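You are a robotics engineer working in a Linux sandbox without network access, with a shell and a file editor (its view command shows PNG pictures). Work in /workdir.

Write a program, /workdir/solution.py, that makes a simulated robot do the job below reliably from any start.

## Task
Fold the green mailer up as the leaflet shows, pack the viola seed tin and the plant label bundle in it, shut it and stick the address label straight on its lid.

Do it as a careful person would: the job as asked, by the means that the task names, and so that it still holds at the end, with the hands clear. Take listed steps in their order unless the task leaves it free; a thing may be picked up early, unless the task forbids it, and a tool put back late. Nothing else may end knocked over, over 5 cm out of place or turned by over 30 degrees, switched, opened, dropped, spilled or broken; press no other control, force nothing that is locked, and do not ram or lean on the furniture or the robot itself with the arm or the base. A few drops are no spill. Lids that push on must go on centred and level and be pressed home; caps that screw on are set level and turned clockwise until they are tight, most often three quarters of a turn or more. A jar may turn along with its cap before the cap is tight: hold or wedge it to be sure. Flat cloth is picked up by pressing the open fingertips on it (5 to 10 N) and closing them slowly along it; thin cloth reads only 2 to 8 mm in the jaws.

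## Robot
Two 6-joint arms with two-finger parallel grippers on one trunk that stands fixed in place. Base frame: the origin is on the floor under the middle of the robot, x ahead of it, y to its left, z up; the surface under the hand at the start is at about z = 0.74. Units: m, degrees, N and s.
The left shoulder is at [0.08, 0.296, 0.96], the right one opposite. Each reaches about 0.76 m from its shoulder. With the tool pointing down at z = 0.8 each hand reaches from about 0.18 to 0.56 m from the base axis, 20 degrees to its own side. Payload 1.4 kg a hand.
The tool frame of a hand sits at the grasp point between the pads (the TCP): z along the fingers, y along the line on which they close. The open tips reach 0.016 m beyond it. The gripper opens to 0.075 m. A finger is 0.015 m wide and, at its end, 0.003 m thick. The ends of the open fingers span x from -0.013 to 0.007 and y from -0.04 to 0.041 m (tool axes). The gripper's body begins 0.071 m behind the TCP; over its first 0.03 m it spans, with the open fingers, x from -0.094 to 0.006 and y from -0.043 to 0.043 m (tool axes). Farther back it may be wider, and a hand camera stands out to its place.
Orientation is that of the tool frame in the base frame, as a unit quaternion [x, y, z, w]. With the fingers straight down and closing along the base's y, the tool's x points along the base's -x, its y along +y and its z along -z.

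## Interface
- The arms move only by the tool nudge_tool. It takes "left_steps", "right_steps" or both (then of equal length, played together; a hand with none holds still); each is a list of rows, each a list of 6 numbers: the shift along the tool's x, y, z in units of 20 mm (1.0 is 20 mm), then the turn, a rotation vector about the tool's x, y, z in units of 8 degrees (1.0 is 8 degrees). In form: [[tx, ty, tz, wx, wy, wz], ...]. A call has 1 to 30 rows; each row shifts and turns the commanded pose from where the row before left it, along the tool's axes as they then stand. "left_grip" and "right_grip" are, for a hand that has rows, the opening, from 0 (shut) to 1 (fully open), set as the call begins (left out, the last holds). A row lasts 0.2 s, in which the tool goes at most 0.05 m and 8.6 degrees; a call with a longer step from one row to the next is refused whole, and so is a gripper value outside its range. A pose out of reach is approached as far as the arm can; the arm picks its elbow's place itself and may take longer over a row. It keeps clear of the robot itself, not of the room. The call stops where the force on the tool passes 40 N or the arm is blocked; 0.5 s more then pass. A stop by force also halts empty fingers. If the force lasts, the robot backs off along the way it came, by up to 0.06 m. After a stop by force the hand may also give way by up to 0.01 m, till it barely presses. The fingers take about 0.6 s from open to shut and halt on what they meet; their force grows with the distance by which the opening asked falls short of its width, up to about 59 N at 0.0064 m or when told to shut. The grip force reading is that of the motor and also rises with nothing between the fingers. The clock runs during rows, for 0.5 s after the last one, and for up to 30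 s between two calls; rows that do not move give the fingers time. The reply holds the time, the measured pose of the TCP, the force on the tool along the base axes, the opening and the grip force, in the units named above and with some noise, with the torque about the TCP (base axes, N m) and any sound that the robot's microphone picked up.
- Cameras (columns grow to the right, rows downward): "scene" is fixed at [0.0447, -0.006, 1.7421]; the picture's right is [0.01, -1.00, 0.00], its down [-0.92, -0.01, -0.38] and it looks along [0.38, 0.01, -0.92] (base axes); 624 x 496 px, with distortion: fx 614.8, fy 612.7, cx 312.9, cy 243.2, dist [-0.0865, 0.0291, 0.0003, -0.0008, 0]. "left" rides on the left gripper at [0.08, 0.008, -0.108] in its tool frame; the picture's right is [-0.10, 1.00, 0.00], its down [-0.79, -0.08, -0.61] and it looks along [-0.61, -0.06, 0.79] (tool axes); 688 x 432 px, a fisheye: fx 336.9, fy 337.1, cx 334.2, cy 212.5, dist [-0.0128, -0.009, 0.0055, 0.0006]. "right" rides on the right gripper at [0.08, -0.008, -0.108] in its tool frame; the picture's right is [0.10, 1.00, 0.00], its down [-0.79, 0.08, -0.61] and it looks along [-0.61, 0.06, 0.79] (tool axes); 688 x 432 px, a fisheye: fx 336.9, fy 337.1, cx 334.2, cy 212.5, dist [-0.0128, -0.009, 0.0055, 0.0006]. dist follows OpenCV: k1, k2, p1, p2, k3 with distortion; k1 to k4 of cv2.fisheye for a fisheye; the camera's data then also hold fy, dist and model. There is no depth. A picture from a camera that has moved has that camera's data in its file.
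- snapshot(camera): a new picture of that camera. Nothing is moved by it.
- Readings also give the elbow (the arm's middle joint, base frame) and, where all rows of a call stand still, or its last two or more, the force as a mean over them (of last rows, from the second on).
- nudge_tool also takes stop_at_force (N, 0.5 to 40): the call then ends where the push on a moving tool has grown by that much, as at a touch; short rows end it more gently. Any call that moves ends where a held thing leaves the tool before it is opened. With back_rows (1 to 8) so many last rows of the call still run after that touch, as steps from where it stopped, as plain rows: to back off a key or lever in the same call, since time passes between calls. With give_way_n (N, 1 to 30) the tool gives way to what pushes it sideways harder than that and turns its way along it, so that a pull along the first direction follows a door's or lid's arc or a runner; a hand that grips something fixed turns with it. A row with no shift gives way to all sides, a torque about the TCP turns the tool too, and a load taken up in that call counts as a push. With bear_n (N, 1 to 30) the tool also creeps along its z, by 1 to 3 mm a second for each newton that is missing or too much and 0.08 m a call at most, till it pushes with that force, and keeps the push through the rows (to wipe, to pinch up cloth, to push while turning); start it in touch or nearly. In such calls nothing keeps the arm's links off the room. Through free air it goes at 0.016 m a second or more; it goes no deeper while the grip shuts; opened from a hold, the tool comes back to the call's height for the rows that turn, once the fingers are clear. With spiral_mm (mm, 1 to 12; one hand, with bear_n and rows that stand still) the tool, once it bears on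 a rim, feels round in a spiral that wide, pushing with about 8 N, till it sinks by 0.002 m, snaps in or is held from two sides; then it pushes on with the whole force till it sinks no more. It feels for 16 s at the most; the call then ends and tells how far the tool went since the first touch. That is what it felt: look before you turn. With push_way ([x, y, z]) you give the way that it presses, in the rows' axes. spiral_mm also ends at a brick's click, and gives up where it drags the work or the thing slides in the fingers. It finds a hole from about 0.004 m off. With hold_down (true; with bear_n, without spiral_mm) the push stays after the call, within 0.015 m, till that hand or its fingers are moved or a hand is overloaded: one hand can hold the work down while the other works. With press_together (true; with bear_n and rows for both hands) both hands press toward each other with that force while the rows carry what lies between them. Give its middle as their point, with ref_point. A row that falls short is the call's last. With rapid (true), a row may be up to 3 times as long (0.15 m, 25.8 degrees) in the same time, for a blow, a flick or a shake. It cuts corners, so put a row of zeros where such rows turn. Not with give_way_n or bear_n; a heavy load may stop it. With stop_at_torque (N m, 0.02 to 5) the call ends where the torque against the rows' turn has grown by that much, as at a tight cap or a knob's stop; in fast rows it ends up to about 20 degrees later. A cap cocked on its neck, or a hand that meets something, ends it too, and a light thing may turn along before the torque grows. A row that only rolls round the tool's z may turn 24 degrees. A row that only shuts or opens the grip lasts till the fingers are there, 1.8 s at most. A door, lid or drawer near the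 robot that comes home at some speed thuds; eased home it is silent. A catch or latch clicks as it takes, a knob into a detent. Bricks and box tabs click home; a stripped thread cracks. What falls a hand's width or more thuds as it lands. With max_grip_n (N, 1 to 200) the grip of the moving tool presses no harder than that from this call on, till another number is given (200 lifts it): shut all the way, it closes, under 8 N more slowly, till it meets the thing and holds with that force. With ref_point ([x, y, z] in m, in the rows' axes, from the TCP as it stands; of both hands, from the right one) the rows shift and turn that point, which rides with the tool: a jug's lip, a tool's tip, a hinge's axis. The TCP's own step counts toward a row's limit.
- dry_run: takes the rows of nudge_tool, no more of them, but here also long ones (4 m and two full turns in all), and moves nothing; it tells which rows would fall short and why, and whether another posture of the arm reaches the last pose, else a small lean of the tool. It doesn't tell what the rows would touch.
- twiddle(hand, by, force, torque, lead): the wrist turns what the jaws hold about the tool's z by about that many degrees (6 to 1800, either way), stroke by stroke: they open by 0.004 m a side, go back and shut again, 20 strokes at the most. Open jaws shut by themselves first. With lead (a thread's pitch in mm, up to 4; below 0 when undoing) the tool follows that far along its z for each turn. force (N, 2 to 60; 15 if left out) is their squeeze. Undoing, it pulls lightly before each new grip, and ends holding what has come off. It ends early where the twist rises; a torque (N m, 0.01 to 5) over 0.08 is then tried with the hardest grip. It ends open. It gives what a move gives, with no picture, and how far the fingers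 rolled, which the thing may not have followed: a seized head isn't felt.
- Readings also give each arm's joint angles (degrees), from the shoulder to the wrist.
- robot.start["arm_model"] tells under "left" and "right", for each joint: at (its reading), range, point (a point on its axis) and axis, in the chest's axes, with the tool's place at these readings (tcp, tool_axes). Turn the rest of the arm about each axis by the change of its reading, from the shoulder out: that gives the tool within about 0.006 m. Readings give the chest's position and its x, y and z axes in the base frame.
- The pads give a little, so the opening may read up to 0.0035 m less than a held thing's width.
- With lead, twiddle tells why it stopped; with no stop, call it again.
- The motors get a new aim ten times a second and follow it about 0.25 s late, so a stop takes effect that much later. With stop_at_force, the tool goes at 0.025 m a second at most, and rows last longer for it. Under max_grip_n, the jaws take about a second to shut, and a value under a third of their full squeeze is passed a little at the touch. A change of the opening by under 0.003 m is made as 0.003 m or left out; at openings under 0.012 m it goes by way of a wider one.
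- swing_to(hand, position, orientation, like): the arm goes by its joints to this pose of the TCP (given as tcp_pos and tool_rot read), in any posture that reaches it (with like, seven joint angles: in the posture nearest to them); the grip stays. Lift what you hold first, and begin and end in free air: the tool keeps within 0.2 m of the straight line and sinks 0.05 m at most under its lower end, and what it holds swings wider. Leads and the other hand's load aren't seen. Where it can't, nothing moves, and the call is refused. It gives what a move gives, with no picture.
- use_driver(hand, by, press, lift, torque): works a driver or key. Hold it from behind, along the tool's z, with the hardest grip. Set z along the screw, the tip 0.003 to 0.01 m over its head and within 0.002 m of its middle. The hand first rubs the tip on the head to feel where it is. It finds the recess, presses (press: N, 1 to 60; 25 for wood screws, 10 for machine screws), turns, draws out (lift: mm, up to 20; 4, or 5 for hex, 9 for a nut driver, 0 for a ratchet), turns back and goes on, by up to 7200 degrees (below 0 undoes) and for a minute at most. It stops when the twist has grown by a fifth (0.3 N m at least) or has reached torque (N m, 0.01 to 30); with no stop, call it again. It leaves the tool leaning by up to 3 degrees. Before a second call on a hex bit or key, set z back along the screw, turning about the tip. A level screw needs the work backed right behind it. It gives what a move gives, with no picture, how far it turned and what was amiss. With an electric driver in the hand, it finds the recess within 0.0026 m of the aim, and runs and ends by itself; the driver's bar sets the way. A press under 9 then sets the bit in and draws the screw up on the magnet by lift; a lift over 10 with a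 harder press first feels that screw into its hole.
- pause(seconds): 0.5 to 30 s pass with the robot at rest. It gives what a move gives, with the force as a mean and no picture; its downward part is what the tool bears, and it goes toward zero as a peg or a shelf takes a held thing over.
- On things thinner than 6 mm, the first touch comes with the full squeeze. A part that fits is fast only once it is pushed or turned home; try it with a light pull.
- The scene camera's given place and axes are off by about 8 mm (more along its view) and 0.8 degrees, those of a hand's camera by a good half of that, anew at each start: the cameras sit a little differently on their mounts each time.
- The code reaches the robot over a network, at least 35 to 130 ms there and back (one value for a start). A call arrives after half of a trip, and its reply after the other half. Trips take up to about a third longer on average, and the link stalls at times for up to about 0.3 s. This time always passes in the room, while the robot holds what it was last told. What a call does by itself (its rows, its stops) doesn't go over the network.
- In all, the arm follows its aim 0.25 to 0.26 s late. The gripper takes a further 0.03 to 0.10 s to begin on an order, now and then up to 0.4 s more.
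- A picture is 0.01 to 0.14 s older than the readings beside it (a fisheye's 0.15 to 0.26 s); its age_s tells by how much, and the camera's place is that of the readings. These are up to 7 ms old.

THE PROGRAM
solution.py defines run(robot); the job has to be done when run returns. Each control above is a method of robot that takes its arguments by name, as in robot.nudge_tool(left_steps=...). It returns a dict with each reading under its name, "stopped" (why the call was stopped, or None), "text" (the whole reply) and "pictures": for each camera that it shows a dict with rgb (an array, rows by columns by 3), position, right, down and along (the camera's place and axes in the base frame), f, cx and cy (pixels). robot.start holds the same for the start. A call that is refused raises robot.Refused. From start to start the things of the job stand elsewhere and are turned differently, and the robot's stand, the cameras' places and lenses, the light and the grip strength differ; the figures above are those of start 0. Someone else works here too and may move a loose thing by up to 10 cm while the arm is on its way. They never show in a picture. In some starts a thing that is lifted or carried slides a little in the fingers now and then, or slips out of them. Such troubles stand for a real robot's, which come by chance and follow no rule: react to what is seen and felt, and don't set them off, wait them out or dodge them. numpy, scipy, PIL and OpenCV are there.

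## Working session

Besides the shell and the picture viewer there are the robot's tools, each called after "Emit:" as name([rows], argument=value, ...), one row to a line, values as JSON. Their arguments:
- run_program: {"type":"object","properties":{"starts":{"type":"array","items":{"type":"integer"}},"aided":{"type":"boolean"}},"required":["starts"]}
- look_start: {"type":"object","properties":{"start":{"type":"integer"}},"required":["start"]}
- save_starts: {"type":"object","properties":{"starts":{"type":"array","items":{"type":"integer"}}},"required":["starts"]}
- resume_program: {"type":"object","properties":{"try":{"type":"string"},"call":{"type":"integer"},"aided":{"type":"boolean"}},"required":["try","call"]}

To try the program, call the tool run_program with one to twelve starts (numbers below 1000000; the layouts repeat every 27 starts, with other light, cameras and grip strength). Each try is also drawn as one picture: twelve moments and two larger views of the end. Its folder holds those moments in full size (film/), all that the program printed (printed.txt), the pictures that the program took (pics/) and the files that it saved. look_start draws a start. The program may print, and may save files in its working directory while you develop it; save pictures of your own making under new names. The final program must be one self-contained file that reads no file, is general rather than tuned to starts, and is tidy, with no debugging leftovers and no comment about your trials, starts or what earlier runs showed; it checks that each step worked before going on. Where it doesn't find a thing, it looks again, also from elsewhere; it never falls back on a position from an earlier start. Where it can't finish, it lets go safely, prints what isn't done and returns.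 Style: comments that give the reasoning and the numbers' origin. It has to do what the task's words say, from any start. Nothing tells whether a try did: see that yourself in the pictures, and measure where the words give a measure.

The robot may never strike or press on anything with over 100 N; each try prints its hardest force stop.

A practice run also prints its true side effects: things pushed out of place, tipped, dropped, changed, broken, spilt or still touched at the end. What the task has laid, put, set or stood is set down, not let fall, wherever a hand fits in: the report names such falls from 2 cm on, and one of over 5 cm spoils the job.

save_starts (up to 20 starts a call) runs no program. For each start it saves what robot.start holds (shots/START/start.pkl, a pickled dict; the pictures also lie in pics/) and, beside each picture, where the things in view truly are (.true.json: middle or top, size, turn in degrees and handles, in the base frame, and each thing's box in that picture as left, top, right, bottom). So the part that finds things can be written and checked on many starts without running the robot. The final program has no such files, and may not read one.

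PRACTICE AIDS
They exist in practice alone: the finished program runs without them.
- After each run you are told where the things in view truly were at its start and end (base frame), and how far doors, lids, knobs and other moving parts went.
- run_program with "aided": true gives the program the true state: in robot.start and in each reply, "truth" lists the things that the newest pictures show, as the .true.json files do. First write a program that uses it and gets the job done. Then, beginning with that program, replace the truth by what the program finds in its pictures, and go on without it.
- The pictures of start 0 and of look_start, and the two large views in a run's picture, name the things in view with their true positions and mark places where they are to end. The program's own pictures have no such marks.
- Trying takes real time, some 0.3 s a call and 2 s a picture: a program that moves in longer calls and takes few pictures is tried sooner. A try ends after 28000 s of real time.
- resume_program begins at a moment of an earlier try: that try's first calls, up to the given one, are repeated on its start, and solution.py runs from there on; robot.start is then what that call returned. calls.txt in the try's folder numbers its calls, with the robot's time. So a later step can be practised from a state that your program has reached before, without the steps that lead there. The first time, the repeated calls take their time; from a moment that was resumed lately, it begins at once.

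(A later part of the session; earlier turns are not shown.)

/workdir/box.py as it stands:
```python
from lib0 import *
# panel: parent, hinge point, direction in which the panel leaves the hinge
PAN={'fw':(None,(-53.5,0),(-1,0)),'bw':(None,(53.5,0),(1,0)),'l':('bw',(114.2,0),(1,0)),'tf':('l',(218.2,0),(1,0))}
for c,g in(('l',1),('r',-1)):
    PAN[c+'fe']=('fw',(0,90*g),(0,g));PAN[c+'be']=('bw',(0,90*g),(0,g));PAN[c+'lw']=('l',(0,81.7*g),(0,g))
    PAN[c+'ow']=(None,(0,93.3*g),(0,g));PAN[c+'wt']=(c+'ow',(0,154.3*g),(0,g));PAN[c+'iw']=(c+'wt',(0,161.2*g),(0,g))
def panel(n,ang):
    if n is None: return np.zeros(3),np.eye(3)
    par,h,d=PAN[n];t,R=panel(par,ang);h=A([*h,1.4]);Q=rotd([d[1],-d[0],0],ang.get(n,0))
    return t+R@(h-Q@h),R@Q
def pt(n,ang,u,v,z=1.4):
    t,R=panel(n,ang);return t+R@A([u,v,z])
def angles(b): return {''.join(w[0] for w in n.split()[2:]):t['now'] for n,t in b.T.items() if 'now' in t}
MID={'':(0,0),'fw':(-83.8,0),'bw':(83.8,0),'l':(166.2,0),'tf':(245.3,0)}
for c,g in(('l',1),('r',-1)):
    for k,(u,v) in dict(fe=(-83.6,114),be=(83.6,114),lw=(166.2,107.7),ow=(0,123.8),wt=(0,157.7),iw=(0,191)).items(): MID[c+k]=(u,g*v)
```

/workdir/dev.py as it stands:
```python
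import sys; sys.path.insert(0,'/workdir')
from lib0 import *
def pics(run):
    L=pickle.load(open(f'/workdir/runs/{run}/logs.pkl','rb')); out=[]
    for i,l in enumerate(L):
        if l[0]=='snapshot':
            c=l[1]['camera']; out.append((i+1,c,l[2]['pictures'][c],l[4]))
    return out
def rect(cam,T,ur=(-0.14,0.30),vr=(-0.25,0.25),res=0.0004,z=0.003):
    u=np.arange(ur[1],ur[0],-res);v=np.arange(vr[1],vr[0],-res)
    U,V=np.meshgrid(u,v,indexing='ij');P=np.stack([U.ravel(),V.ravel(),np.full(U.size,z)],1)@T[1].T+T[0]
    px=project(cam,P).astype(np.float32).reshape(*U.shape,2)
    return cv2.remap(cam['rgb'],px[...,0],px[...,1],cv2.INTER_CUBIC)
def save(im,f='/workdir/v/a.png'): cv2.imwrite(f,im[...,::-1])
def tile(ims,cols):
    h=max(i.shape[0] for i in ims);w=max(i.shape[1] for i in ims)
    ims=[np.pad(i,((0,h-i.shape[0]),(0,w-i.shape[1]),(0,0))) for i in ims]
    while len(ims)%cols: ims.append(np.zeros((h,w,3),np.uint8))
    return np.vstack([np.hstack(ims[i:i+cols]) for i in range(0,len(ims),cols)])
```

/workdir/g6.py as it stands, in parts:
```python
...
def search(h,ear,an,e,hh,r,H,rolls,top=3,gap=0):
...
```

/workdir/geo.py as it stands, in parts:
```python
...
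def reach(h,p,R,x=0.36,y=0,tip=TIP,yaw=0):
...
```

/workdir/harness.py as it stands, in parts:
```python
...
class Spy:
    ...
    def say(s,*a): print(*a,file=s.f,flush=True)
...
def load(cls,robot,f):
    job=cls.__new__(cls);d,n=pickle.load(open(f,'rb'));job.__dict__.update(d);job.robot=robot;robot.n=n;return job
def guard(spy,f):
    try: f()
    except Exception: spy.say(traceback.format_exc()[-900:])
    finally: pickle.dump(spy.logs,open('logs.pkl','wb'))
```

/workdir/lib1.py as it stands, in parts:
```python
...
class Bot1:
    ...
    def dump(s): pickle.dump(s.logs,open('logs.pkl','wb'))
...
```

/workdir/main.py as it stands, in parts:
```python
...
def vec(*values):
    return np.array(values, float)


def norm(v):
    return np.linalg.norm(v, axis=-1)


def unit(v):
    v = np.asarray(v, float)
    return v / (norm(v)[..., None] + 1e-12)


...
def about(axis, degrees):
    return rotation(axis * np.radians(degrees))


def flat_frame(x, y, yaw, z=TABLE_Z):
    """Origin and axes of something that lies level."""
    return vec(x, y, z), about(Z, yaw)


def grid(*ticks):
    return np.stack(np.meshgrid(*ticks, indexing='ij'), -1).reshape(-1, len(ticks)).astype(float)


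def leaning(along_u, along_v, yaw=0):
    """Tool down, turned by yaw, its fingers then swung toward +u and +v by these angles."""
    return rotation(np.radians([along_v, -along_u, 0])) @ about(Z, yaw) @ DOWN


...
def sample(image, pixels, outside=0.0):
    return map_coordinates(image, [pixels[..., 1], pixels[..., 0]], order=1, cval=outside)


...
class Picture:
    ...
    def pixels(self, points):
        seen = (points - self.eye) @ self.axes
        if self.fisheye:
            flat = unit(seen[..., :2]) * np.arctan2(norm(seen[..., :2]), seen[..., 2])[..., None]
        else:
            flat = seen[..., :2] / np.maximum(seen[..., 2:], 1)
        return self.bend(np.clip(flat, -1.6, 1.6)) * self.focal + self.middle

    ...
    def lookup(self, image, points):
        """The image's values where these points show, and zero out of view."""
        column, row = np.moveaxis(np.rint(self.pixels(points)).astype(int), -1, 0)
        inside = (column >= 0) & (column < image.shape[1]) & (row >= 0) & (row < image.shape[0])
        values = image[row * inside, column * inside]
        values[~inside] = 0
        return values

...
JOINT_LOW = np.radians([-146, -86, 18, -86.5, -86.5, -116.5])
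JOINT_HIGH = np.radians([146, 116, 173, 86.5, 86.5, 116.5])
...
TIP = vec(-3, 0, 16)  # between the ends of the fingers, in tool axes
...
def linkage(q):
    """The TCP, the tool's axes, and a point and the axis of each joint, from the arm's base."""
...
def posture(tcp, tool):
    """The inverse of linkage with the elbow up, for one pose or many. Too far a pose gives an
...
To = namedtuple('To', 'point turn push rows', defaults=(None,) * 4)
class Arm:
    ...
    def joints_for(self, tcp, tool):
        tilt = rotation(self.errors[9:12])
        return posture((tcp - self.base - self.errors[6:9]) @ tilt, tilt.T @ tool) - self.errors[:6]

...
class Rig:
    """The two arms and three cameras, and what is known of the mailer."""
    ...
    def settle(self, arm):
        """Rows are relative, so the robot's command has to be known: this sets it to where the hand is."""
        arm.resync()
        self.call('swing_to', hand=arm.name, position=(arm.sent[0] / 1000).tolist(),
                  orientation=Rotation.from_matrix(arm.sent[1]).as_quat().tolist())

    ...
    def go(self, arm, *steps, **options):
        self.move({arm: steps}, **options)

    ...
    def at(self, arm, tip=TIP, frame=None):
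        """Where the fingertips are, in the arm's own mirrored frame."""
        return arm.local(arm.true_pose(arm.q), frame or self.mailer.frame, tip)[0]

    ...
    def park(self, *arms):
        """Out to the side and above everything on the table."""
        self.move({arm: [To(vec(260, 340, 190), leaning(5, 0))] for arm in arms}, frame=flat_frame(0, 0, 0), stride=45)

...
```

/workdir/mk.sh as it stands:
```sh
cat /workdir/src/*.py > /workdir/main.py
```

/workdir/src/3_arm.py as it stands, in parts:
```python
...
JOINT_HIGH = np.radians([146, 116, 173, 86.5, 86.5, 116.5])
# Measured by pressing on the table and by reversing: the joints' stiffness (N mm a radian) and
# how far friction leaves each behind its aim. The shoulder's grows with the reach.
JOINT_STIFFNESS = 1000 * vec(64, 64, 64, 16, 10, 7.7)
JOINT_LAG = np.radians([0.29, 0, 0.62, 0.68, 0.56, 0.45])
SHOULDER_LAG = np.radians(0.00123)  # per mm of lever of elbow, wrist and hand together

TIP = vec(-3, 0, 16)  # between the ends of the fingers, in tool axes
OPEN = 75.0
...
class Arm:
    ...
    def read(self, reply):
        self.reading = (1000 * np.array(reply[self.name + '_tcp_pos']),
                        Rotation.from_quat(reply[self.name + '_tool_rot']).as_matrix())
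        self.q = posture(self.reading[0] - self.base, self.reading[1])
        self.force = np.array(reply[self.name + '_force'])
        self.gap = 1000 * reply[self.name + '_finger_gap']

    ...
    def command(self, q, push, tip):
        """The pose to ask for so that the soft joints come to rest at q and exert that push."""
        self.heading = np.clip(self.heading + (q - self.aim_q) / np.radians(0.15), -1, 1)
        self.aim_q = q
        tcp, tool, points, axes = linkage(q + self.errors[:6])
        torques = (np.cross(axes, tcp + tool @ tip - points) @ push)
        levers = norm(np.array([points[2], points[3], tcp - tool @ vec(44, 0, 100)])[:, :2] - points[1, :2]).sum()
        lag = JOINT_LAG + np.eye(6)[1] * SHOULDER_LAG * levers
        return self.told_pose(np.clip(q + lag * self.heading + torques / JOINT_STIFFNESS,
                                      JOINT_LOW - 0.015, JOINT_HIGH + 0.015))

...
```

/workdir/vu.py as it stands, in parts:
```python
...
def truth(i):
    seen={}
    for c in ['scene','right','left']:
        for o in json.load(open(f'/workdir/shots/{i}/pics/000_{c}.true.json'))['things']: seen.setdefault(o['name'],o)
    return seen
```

```bash
cd /workdir
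cat > solution.py <<'E'
import sys;sys.path.insert(0,'/workdir')
from harness import *
def run(robot):
    spy=Spy(robot)
    def f():
        r=Rig(spy);rng=np.random.default_rng(1);F=flat_frame(400,0,0);out=[]
        for a in r.arms: r.settle(a)
        r.park(*r.arms)
        for a in r.arms:
            n=0
            while n<22:
                R_=leaning(rng.uniform(-5,45),rng.uniform(-55,10),rng.uniform(-100,100));p=rng.uniform((-70,0,125),(170,200,150))
                Rw=a.mirror@R_@a.mirror;q=a.joints_for(F[0]+a.mirror@p-Rw@TIP,Rw)
                if min((q-JOINT_LOW).min(),(JOINT_HIGH-q).min())<0.2 or R_[2,2]>-.55: continue
                n+=1
                try:
                    for k,d in enumerate([0*X,15*unit(rng.normal(size=3)),0*X,-10*Z,-12*Z,-6*Z]):
                        r.go(a,To(p+d,R_),frame=F,stride=40 if k==0 else 8,still=1)
                        out.append((a.name,k,a.aim_q,posture(a.sent[0]-a.base,a.sent[1]),a.q,a.heading,r.at(a,frame=F)-p-d))
                except Trouble as e: spy.say(e)
            r.park(a)
        pickle.dump(out,open('ff.pkl','wb'))
    guard(spy,f)
E
```

```text
(no output)
```

Emit:
run_program(starts=[18,6], aided=true)

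```text
start 18: the program ran to its end; ended at 390 s after 269 calls; force stops 0; side effects: none; picture: runs/077_start18/film.png
truly, at the start (base frame, m): green mailer middle [0.361, 0.026, 0.741], turned -80.0 degrees; viola seed tin middle [0.336, 0.333, 0.748], turned -84.0 degrees; green mailer inside top [0.365, 0.027, 0.743], turned -80.0 degrees; plant label bundle middle [0.573, 0.271, 0.748], turned 88.0 degrees; address label middle [0.583, -0.3, 0.815], turned -84.0 degrees; green mailer left inner wall middle [0.327, 0.214, 0.741], turned to 0.0 degrees (shut 90.0, open 0.0); green mailer left wall top middle [0.333, 0.182, 0.741], turned to 0.0 degrees (shut 90.0, open 0.0); green mailer left outer wall middle [0.339, 0.148, 0.741], turned to -0.0 degrees (shut 90.0, open 0.0); green mailer left front ear middle [0.259, 0.123, 0.741], turned to -0.0 degrees (shut 90.0, open 0.0); green mailer left back ear middle [0.422, 0.152, 0.741], turned to 0.0 degrees (shut 90.0, open 0.0); green mailer right front ear middle [0.3, -0.1, 0.741], turned to -0.0 degrees (shut 90.0, open 0.0); green mailer front wall middle [0.278, 0.011, 0.741], turned to 0.0 degrees (shut 90.0, open 0.0); green mailer right outer wall middle [0.383, -0.096, 0.741], turned to -0.0 degrees (shut 90.0, open 0.0); green mailer right wall top middle [0.389, -0.129, 0.741], turned to 0.0 degrees (shut 90.0, open 0.0); green mailer right inner wall middle [0.395, -0.162, 0.741], turned to 0.0 degrees (shut 90.0, open 0.0); green mailer left lid wing middle [0.506, 0.158, 0.741], turned to 0.0 degrees (shut 90.0, open 0.0)
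truly, at the end (base frame, m): green mailer middle [0.361, 0.026, 0.741], turned -80.0 degrees; viola seed tin middle [0.336, 0.333, 0.748], turned -84.0 degrees; green mailer inside top [0.365, 0.027, 0.743], turned -80.0 degrees; plant label bundle middle [0.573, 0.271, 0.748], turned 88.0 degrees; address label middle [0.583, -0.3, 0.815], turned -84.0 degrees; green mailer left inner wall middle [0.327, 0.214, 0.741], turned to 0.0 degrees (shut 90.0, open 0.0); green mailer left wall top middle [0.333, 0.182, 0.741], turned to 0.0 degrees (shut 90.0, open 0.0); pink blotter middle [0.323, 0.535, 0.751], turned -91.0 degrees; green mailer left outer wall middle [0.339, 0.148, 0.741], turned to -0.0 degrees (shut 90.0, open 0.0); green mailer left front ear middle [0.259, 0.123, 0.741], turned to -0.0 degrees (shut 90.0, open 0.0); green mailer right inner wall middle [0.395, -0.162, 0.741], turned to 0.0 degrees (shut 90.0, open 0.0); green mailer right front ear middle [0.3, -0.1, 0.741], turned to -0.0 degrees (shut 90.0, open 0.0); cover card middle [0.408, 0.535, 0.751], turned -89.0 degrees; green mailer right wall top middle [0.389, -0.129, 0.741], turned to 0.0 degrees (shut 90.0, open 0.0); green mailer left back ear middle [0.422, 0.152, 0.741], turned to 0.0 degrees (shut 90.0, open 0.0); green mailer right outer wall middle [0.383, -0.096, 0.741], turned to -0.0 degrees (shut 90.0, open 0.0)
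truly, parts that move: green mailer left inner wall turns from 90 (shut) to 0 (open) degrees: 0 at the start, 0 to 0 on the way, 0 at the end; green mailer left wall top turns from 90 (shut) to 0 (open) degrees: 0 at the start, 0 to 0 on the way, 0 at the end; green mailer left outer wall turns from 90 (shut) to 0 (open) degrees: -0 at the start, -0 to -0 on the way, -0 at the end; green mailer left front ear turns from 90 (shut) to 0 (open) degrees: -0 at the start, -0 to -0 on the way, -0 at the end; green mailer left back ear turns from 90 (shut) to 0 (open) degrees: 0 at the start, 0 to 0 on the way, 0 at the end; green mailer right front ear turns from 90 (shut) to 0 (open) degrees: -0 at the start, -0 to -0 on the way, -0 at the end; green mailer front wall turns from 90 (shut) to 0 (open) degrees: 0 at the start, 0 to 0 on the way, 0 at the end; green mailer right outer wall turns from 90 (shut) to 0 (open) degrees: -0 at the start, -0 to -0 on the way, -0 at the end

start 6: the program ran to its end; ended at 390 s after 269 calls; force stops 0; side effects: none; picture: runs/077_start6/film.png
truly, at the start (base frame, m): green mailer middle [0.394, 0.012, 0.741], turned -99.0 degrees; viola seed tin middle [0.43, 0.302, 0.748], turned 36.0 degrees; green mailer inside top [0.398, 0.011, 0.743], turned -99.0 degrees; plant label bundle middle [0.597, 0.277, 0.748], turned -156.0 degrees; address label middle [0.619, -0.221, 0.815], turned -94.0 degrees; green mailer right front ear middle [0.295, -0.087, 0.741], turned to -0.0 degrees (shut 90.0, open 0.0); green mailer right outer wall middle [0.374, -0.111, 0.741], turned to -0.0 degrees (shut 90.0, open 0.0); green mailer right wall top middle [0.369, -0.144, 0.741], turned to 0.0 degrees (shut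 90.0, open 0.0); green mailer left front ear middle [0.331, 0.137, 0.741], turned to -0.0 degrees (shut 90.0, open 0.0); green mailer right inner wall middle [0.364, -0.177, 0.741], turned to 0.0 degrees (shut 90.0, open 0.0); green mailer front wall middle [0.311, 0.025, 0.741], turned to -0.0 degrees (shut 90.0, open 0.0); green mailer left inner wall middle [0.424, 0.2, 0.741], turned to 0.0 degrees (shut 90.0, open 0.0); green mailer left wall top middle [0.419, 0.168, 0.741], turned to 0.0 degrees (shut 90.0, open 0.0); green mailer right back ear middle [0.458, -0.113, 0.741], turned to 0.0 degrees (shut 90.0, open 0.0); green mailer left outer wall middle [0.414, 0.134, 0.741], turned to -0.0 degrees (shut 90.0, open 0.0); green mailer back wall middle [0.477, -0.002, 0.741], turned to -0.0 degrees (shut 90.0, open 0.0)
truly, at the end (base frame, m): green mailer middle [0.394, 0.012, 0.741], turned -99.0 degrees; viola seed tin middle [0.43, 0.302, 0.748], turned 36.0 degrees; green mailer inside top [0.398, 0.011, 0.743], turned -99.0 degrees; plant label bundle middle [0.597, 0.277, 0.748], turned -156.0 degrees; address label middle [0.619, -0.221, 0.815], turned -94.0 degrees; green mailer right inner wall middle [0.364, -0.177, 0.741], turned to 0.0 degrees (shut 90.0, open 0.0); green mailer left front ear middle [0.331, 0.137, 0.741], turned to -0.0 degrees (shut 90.0, open 0.0); green mailer left inner wall middle [0.424, 0.2, 0.741], turned to 0.0 degrees (shut 90.0, open 0.0); pink blotter middle [0.373, 0.535, 0.751], turned -91.0 degrees; green mailer right wall top middle [0.369, -0.144, 0.741], turned to 0.0 degrees (shut 90.0, open 0.0); green mailer left wall top middle [0.419, 0.168, 0.741], turned to 0.0 degrees (shut 90.0, open 0.0); green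 mailer right front ear middle [0.295, -0.087, 0.741], turned to -0.0 degrees (shut 90.0, open 0.0); green mailer right outer wall middle [0.374, -0.111, 0.741], turned to -0.0 degrees (shut 90.0, open 0.0); green mailer left outer wall middle [0.414, 0.134, 0.741], turned to -0.0 degrees (shut 90.0, open 0.0); cover card middle [0.458, 0.535, 0.751], turned -89.0 degrees; green mailer right back ear middle [0.458, -0.113, 0.741], turned to 0.0 degrees (shut 90.0, open 0.0)
truly, parts that move: green mailer right front ear turns from 90 (shut) to 0 (open) degrees: -0 at the start, -0 to -0 on the way, -0 at the end; green mailer right outer wall turns from 90 (shut) to 0 (open) degrees: -0 at the start, -0 to -0 on the way, -0 at the end; green mailer right wall top turns from 90 (shut) to 0 (open) degrees: 0 at the start, 0 to 0 on the way, 0 at the end; green mailer left front ear turns from 90 (shut) to 0 (open) degrees: -0 at the start, -0 to -0 on the way, -0 at the end; green mailer right inner wall turns from 90 (shut) to 0 (open) degrees: 0 at the start, 0 to 0 on the way, 0 at the end; green mailer front wall turns from 90 (shut) to 0 (open) degrees: -0 at the start, -0 to -0 on the way, -0 at the end; green mailer left inner wall turns from 90 (shut) to 0 (open) degrees: 0 at the start, 0 to 0 on the way, 0 at the end; green mailer left wall top turns from 90 (shut) to 0 (open) degrees: 0 at the start, 0 to 0 on the way, 0 at the end
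```

```bash
cd /workdir; cat > t4.py <<'E'
from harness import *
import glob
np.set_printoptions(precision=2)
def grav(q):
    tcp,tool,P,ax=linkage(q);pts=[(P[2],2),(P[3],3),(tcp-tool@vec(44,0,100),6)]
    return np.array([sum(np.cross(x-P[i],-Z)@ax[i] for x,k in pts if i<k) for i in range(6)])
for f in sorted(glob.glob(sys.argv[1]+'*/ff.pkl')):
    O=pickle.load(open(f,'rb'))
    for h in('left','right'):
        D=[o for o in O if o[0]==h];print(f,h,' '.join(f'k{k} {np.mean([o[6] for o in D if o[1]==k],0).round(1)}{np.std([o[6] for o in D if o[1]==k],0).round(1)}' for k in(0,1,3,4,5)))
        G=np.array([grav(o[2]) for o in D]);E=np.degrees([o[3]-o[4] for o in D]);H=np.array([o[5] for o in D])
        for j in range(6):
            ok=abs(H[:,j])>0.99;g=G[:,j]/(500 if j<3 else 100)
            A_=np.c_[H[:,j],H[:,j]*abs(g),g,np.ones(len(g))][ok] if j in(1,2,3,4) else np.c_[H[:,j],np.ones(len(g))][ok]
            x=np.linalg.lstsq(A_,E[ok,j],rcond=None)[0];print('   j',j,x,'res',(E[ok,j]-A_@x).std().round(2),'g',g.mean().round(2),g.std().round(2),'| by k',np.array([(E[:,j]*H[:,j])[ok&(np.array([o[1] for o in D])==k)].mean() for k in (0,1,3,4,5)]))
E
python t4.py runs/077 2>&1 | grep -v Warn
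```

```text
runs/077_start18/ff.pkl left k0 [-0.8  0.2 -2.3][1.2 1.1 2.3] k1 [-0.4  0.3 -1. ][1.1 0.7 1.4] k3 [-0.7  0.5 -2.8][0.8 0.7 1.9] k4 [-1.   0.6 -3.1][0.6 0.9 1.7] k5 [-1.9  1.2 -2.4][1.  1.2 1.9]
   j 0 [ 0.2  -0.01] res 0.12 g 0.0 0.0 | by k [0.17 0.22 0.2  0.18 0.15]
   j 1 [ 0.23  0.44 -0.03 -0.04] res 0.19 g 1.61 0.56 | by k [0.91 0.93 0.84 0.8  1.  ]
   j 2 [ 0.12  0.45 -0.82  0.58] res 0.32 g 1.02 0.07 | by k [0.74 0.44 0.23 0.28 0.81]
   j 3 [ 0.43  0.08 -0.18  0.22] res 0.35 g 0.57 0.31 | by k [0.52 0.47 0.31 0.41 0.39]
   j 4 [ 0.41  0.26  0.02 -0.07] res 0.17 g 0.16 0.21 | by k [0.58 0.46 0.43 0.45 0.37]
   j 5 [0.38 0.11] res 0.19 g 0.0 0.0 | by k [0.46 0.35 0.37 0.36 0.31]
runs/077_start18/ff.pkl right k0 [-0.4 -0.3 -1.5][0.7 1.  1.7] k1 [-0.6 -0.1 -1.7][1.1 0.9 1.2] k3 [-0.8 -0.4 -3. ][0.8 1.  1.2] k4 [-1.2 -0.3 -3.5][0.8 1.1 1.3] k5 [-1.3 -0.3 -1.7][0.8 1.3 1.5]
   j 0 [ 0.25 -0.05] res 0.12 g 0.0 0.0 | by k [0.24 0.28 0.24 0.24 0.21]
   j 1 [ 0.15  0.44  0.08 -0.37] res 0.21 g 1.63 0.39 | by k [0.86 0.85 0.6  0.57 1.18]
   j 2 [ 0.67 -0.06 -0.31  0.18] res 0.31 g 1.0 0.08 | by k [0.65 0.61 0.48 0.46 0.67]
   j 3 [ 0.64  0.03 -0.08  0.16] res 0.39 g 0.47 0.32 | by k [0.81 0.69 0.46 0.51 0.56]
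   j 4 [ 0.44 -0.15 -0.13 -0.03] res 0.15 g -0.18 0.21 | by k [0.46 0.46 0.37 0.39 0.31]
   j 5 [ 0.28 -0.03] res 0.2 g -0.0 0.0 | by k [0.37 0.4  0.2  0.21 0.16]
runs/077_start6/ff.pkl left k0 [-1.3  0.1 -2.8][0.8 0.9 2.2] k1 [-0.9 -0.1 -1.6][0.9 0.7 1.8] k3 [-1.1  0.1 -2.5][0.6 0.8 1.3] k4 [-1.3  0.1 -2.9][0.7 0.8 1.7] k5 [-2.5  0.9 -3. ][0.8 1.1 1.9]
   j 0 [0.21 0.05] res 0.11 g 0.0 0.0 | by k [0.17 0.23 0.23 0.2  0.18]
   j 1 [ 0.33  0.36  0.   -0.07] res 0.18 g 1.6 0.56 | by k [0.81 0.92 0.88 0.81 1.01]
   j 2 [ 0.44  0.13  0.81 -1.18] res 0.29 g 1.02 0.07 | by k [0.56 0.36 0.21 0.27 0.95]
   j 3 [ 0.43  0.09 -0.5   0.44] res 0.31 g 0.57 0.31 | by k [0.53 0.45 0.32 0.42 0.47]
   j 4 [ 0.49 -0.05  0.12 -0.09] res 0.18 g 0.16 0.21 | by k [0.56 0.48 0.48 0.43 0.41]
   j 5 [0.47 0.17] res 0.2 g -0.0 0.0 | by k [0.49 0.49 0.5  0.46 0.4 ]
runs/077_start6/ff.pkl right k0 [-0.7 -0.2 -1.7][0.8 0.9 1.4] k1 [-0.3 -0.2 -1.6][1.  0.9 1.2] k3 [-1.1 -0.2 -2.7][0.6 0.8 1. ] k4 [-1.5 -0.2 -3.3][0.5 0.8 1.6] k5 [-1.5 -0.1 -1.8][0.7 0.9 2.1]
   j 0 [ 0.26 -0.05] res 0.11 g 0.0 0.0 | by k [0.28 0.33 0.23 0.23 0.2 ]
   j 1 [ 0.29  0.36  0.07 -0.29] res 0.18 g 1.62 0.39 | by k [0.91 0.81 0.72 0.66 1.12]
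   j 2 [ 0.7  -0.14 -0.02 -0.16] res 0.26 g 1.0 0.08 | by k [0.61 0.5  0.4  0.4  0.71]
   j 3 [ 0.71 -0.15 -0.03  0.16] res 0.35 g 0.47 0.32 | by k [0.77 0.72 0.48 0.53 0.52]
   j 4 [ 0.4   0.2  -0.12 -0.02] res 0.16 g -0.18 0.21 | by k [0.5  0.48 0.39 0.42 0.33]
   j 5 [ 0.27 -0.03] res 0.22 g 0.0 0.0 | by k [0.42 0.39 0.2  0.17 0.14]
```

```bash
cd /workdir; python - <<'E'
import re
s=open('src/3_arm.py').read()
s=s.replace("""# Measured by pressing on the table and by reversing: the joints' stiffness (N mm a radian) and
# how far friction leaves each behind its aim. The shoulder's grows with the reach.""","""# Measured by pressing on the table and by reversing: the joints' stiffness (N mm a radian), how
# far weight pulls each past its aim and how far friction leaves it behind.""")
s=s.replace("""JOINT_LAG = np.radians([0.29, 0, 0.62, 0.68, 0.56, 0.45])
SHOULDER_LAG = np.radians(0.00123)  # per mm""","""JOINT_SAG = np.radians([0, 0.18, 0.22, -0.1, 0, 0])
JOINT_LAG = np.radians([0.23, 0.25, 0.57, 0.58, 0.45, 0.35])
SHOULDER_LAG = np.radians(0.0008)  # more per mm""")
s=s.replace("q + lag * self.heading + torques","q - JOINT_SAG + lag * self.heading + torques")
s=s.replace("TIP = vec(-3, 0, 16)","TIP = vec(-3, 0, 15.5)")
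open('src/3_arm.py','w').write(s)
E
sh mk.sh; cat > t5.py <<'E'
from harness import *
from dev import save as sv,tile
import glob,vu
ims=[]
for f in sorted(glob.glob('runs/076*/pictures.pkl'))[:3]:
    P,arms,M,se=pickle.load(open(f,'rb'));i=int(re.search(r'start(\d+)',f).group(1));T=vu.truth(i)
    for n,z in(('viola seed tin',757),('plant label bundle',756),('address label',815)):
        t=T[n];c=vec(*t['centre'][:2],0)*1000+z*Z;R=about(Z,t['yaw'])
        if i==10: print({k:v for k,v in t.items()})
        g=grid(np.arange(-70,70,.6),np.arange(-80,80,.6));pts=c+np.c_[g[:,1],-g[:,0],0*g[:,0]]@R.T
        def sc(p):
            px=p.pixels(c);ok=(abs(px[0]-340)<290)&(30<px[1]<290)
            return ok*(p.eye-c)[2]/norm(p.eye-c)**3*(p.arm is not None)*(p.lookup(p.rgb[...,1],pts[::7])>.6).mean()
        for p in (max([p for p in P if not hasattr(p,'tag')],key=sc),[p for p in P if p.arm is None][2 if z>800 else 3]):
            im=np.stack([sample(p.rgb[...,k],p.pixels(pts)) for k in range(3)],-1).reshape(234,-1,3);ims.append((im*[115,105,88]).clip(0,255).astype(np.uint8))
sv(tile(ims,6))
E
python t5.py
```

```text
{'name': 'viola seed tin', 'centre': [0.427, 0.393, 0.748], 'size': [0.085, 0.055, 0.017], 'yaw': 10.0, 'tilt': 0, 'foot_top_z': [0.74, 0.757], 'box': [116, 324, 140, 353]}
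{'name': 'plant label bundle', 'centre': [0.592, 0.329, 0.748], 'size': [0.12, 0.022, 0.016], 'yaw': -180.0, 'tilt': 0, 'foot_top_z': [0.74, 0.756], 'box': [134, 219, 150, 256]}
{'name': 'address label', 'centre': [0.574, -0.272, 0.815], 'size': [0.06, 0.085, 0.0], 'yaw': -106.0, 'tilt': 0, 'foot_top_z': [0.814, 0.816], 'box': [414, 159, 445, 198]}
```

View /workdir/v/a.png

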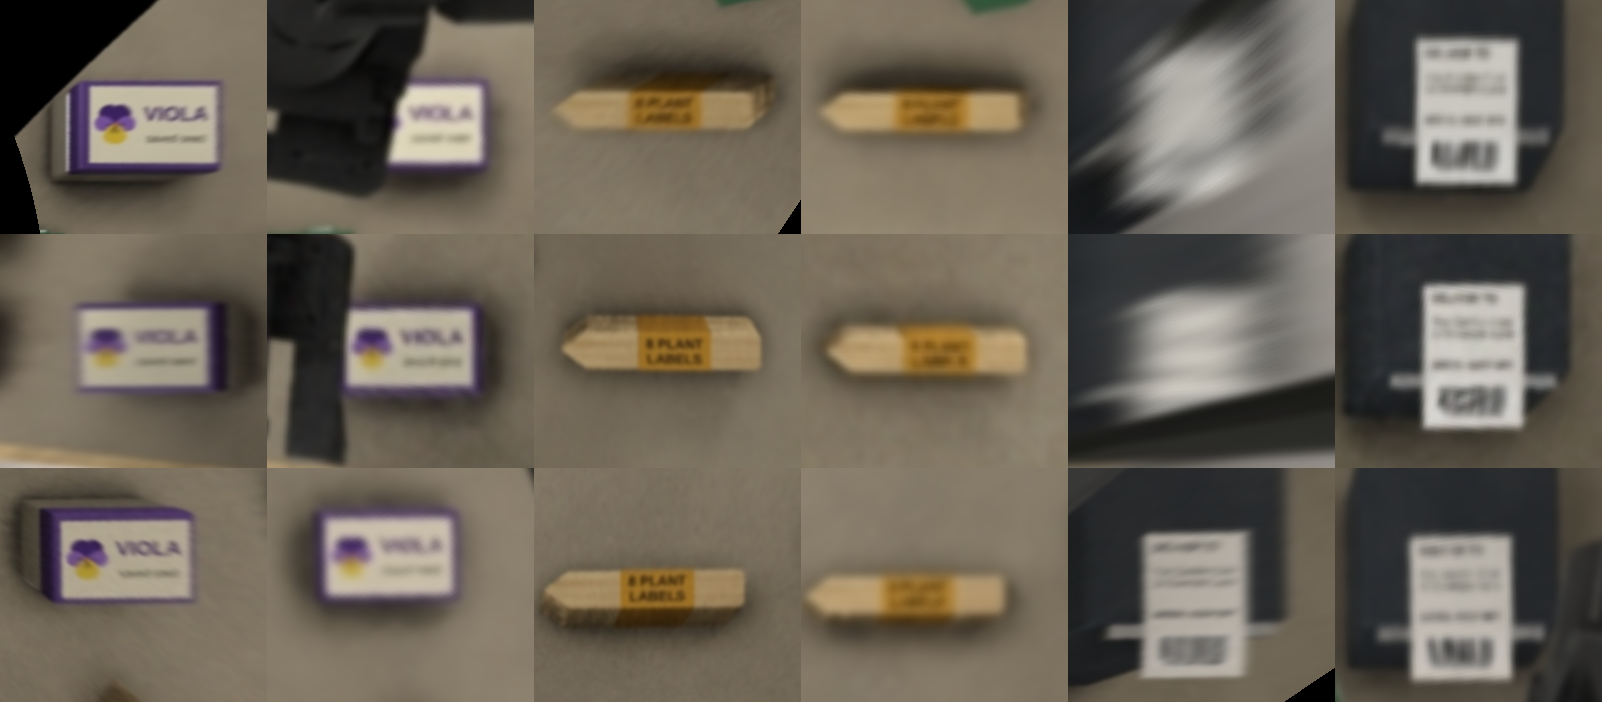

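```bash
cd /workdir && ls && wc -l src/* pipe.py harness.py && cat mk.sh && cat src/1_base.py
```

```text
__pycache__
box.py
cal1.py
cal2.py
cal3.py
dev.py
exp
fit0.py
fr.py
fr2.py
g1.py
g10.py
g11.py
g12.py
g13.py
g14.py
g15.py
g16.py
g17.py
g2.py
g3.py
g4.py
g5.py
g6.py
g7.py
g8.py
g9.py
geo.py
hand.py
harness.py
last.sh
lg.sh
lib0.py
lib1.py
m1.py
m2.py
m3.py
m4.py
main.py
mk.sh
mont.py
pics
pipe.py
runs
shots
show.py
solution.py
src
start0
t1.py
t2.py
t3.py
t4.py
t5.py
tc.py
v
vu.py
  187 src/1_base.py
  212 src/2_vision.py
  162 src/3_arm.py
  258 src/4_rig.py
  302 pipe.py
   37 harness.py
 1158 total
cat /workdir/src/*.py > /workdir/main.py
"""Fold the green mailer, pack it, shut it and label it.

Lengths are in mm, forces in N and angles in degrees; only joint angles are in radians.

The mailer's frame has its origin under the middle of the floor panel, u toward the lid,
v to the left and z up. Every motion is written once, for the left hand in that frame, and
is mirrored in v for the right hand.
"""
import re
from collections import namedtuple

import cv2
import numpy as np
from scipy.ndimage import map_coordinates
from scipy.optimize import least_squares
from scipy.spatial.transform import Rotation

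X, Y, Z = np.eye(3)
MIRROR = np.diag([1.0, -1.0, 1.0])
DOWN = np.diag([-1.0, 1.0, -1.0])  # fingers down, closing along v, camera toward the robot
TABLE_Z = 740.0


class Trouble(Exception):
    """A step did not go as meant."""


# ---------------------------------------------------------------------------- geometry

def vec(*values):
    return np.array(values, float)


def norm(v):
    return np.linalg.norm(v, axis=-1)


def unit(v):
    v = np.asarray(v, float)
    return v / (norm(v)[..., None] + 1e-12)


def rotation(rotvec):
    x, y, z = rotvec
    angle = np.sqrt(x * x + y * y + z * z) + 1e-12
    k = np.array([[0, -z, y], [z, 0, -x], [-y, x, 0]]) / angle
    return np.eye(3) + np.sin(angle) * k + (1 - np.cos(angle)) * k @ k


def rotvec_of(matrix):
    return Rotation.from_matrix(matrix).as_rotvec()


def about(axis, degrees):
    return rotation(axis * np.radians(degrees))


def flat_frame(x, y, yaw, z=TABLE_Z):
    """Origin and axes of something that lies level."""
    return vec(x, y, z), about(Z, yaw)


def grid(*ticks):
    return np.stack(np.meshgrid(*ticks, indexing='ij'), -1).reshape(-1, len(ticks)).astype(float)


def leaning(along_u, along_v, yaw=0):
    """Tool down, turned by yaw, its fingers then swung toward +u and +v by these angles."""
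    return rotation(np.radians([along_v, -along_u, 0])) @ about(Z, yaw) @ DOWN


def pointing(fingers, closing):
    """Tool with its fingers along one direction, closing as nearly as can be along the other."""
    z = unit(fingers)
    y = unit(closing - z * (closing @ z))
    return np.stack([np.cross(y, z), y, z], 1)


# ---------------------------------------------------------------------------- the mailer

THICKNESS = 2.8
FLOOR_U, FLOOR_V = 53.5, 93.3  # the creases round the floor
LID_U, TUCK_U = 114.2, 218.2  # where lid and tuck flap begin
EAR_V, WING_V = 90.0, 81.7  # where ears and lid wings begin
INNER_V, RIM_V = 161.2, 219.0  # where the inner side wall begins and ends

Panel = namedtuple('Panel', 'parent crease outward outline')


def build_panels():
    """The flat blank, as measured in rectified pictures. The right half's names end in _r."""
    def whole(*left):
        return list(left) + [(u, -v) for u, v in reversed(left)]

    panels = {
        'floor': Panel(None, None, None, whole((FLOOR_U, FLOOR_V), (-FLOOR_U, FLOOR_V))),
        'front': Panel('floor', -FLOOR_U * X, -X, whole((-FLOOR_U, EAR_V), (-113.5, EAR_V))),
        'back': Panel('floor', FLOOR_U * X, X, whole((LID_U, EAR_V), (FLOOR_U, EAR_V))),
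        'lid': Panel('back', LID_U * X, X, whole((TUCK_U, WING_V), (LID_U, WING_V))),
        'tuck': Panel('lid', TUCK_U * X, X, whole((272.4, 58), (267, 72), (254, 77), (TUCK_U, 77))),
    }
    ear = [(56, EAR_V), (111.5, EAR_V), (110, 114), (95.5, 138), (56, 138)]
    sides = {
        'front_ear': ('front', EAR_V, [(-u, v) for u, v in reversed(ear)]),
        'back_ear': ('back', EAR_V, ear),
        'wing': ('lid', WING_V, [(117, WING_V), (210.5, WING_V), (192.5, 133.7), (160, 133.7),
                                 (141.5, 120.5), (125, 103.5), (117.5, 90)]),
        'outer': ('floor', FLOOR_V, [(-54.7, FLOOR_V), (54.7, FLOOR_V), (54.7, 154.3), (-54.7, 154.3)]),
        'top': ('outer', 154.3, [(-50.3, 154.3), (50.3, 154.3), (50.3, INNER_V), (-50.3, INNER_V)]),
        'inner': ('top', INNER_V, [(-50.3, INNER_V), (50.3, INNER_V), (47.5, RIM_V), (-47.5, RIM_V)]),
    }
    for name, (parent, v, outline) in sides.items():
        panels[name] = Panel(parent, v * Y, Y, outline)
        panels[name + '_r'] = Panel(parent + '_r' if parent in sides else parent, -v * Y, -Y,
                                    [(a, -b) for a, b in reversed(outline)])
    return panels


PANELS = build_panels()
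NAMES = list(PANELS)
CREASES = NAMES[1:]


def lineage(name):
    return [] if name is None else lineage(PANELS[name].parent) + [name]


def folded(name, angles):
    """The shift and turn that take a panel from the flat blank to its folded place."""
    panel = PANELS[name]
    if panel.parent is None:
        return np.zeros(3), np.eye(3)
    shift, turn = folded(panel.parent, angles)
    hinge = panel.crease + THICKNESS / 2 * Z
    fold = about(vec(panel.outward[1], -panel.outward[0], 0), angles.get(name, 0))
    return shift + turn @ (hinge - fold @ hinge), turn @ fold


def spot(name, u, v, z=THICKNESS / 2, **angles):
    """Where the blank's point (u, v, z) of that panel is at these crease angles."""
    shift, turn = folded(name, angles)
    return shift + turn @ vec(u, v, z)


def facing(name, **angles):
    """The normal of the panel's inner face."""
    return folded(name, angles)[1][:, 2]


def filling(outline, spacing):
    """Evenly spread points inside an outline."""
    corners = np.array(outline, np.float32)
    ticks = [np.arange(low + spacing / 2, high, spacing) for low, high in zip(corners.min(0), corners.max(0))]
    inside = [p for p in grid(*ticks) if cv2.pointPolygonTest(corners, tuple(p), True) > 3]
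    return np.array([[*p, THICKNESS / 2] for p in inside]).reshape(-1, 3)


class Mailer:
    """Where the mailer lies and how far each crease is folded."""

    # Every outline is padded to eight edges, so that all panels fit in one array.
    EDGES = np.array([[[(*p.outline[(i + k) % len(p.outline)], THICKNESS / 2) for k in (0, 1)]
                       for i in range(8)] for p in PANELS.values()])
    DOTS = [filling(p.outline, 16) for p in PANELS.values()]
    CARRIES = {crease: np.array([crease in lineage(name) for name in NAMES]) for crease in CREASES}

    def __init__(self, pose, angles=None):
        self.pose = np.array(pose, float)  # x, y, yaw
        self.angles = {**dict.fromkeys(CREASES, 0.0), **(angles or {})}
        self.frame = origin, axes = flat_frame(*self.pose)
        places = [folded(name, self.angles) for name in NAMES]
        self.shifts = np.array([origin + axes @ shift for shift, _ in places])
        self.turns = np.array([axes @ turn for _, turn in places])
        self.edges = self.shifts[:, None, None] + np.einsum('pij,pekj->peki', self.turns, self.EDGES)

    def with_angles(self, **angles):
        return Mailer(self.pose, {**self.angles, **angles})

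    def dots(self):
        return np.vstack([shift + dots @ turn.T for shift, turn, dots in zip(self.shifts, self.turns, self.DOTS)])

    def hinge(self, crease):
        i, panel = NAMES.index(crease), PANELS[crease]
        return (self.shifts[i] + self.turns[i] @ (panel.crease + THICKNESS / 2 * Z),
                self.turns[i] @ np.cross(panel.outward, Z))
```

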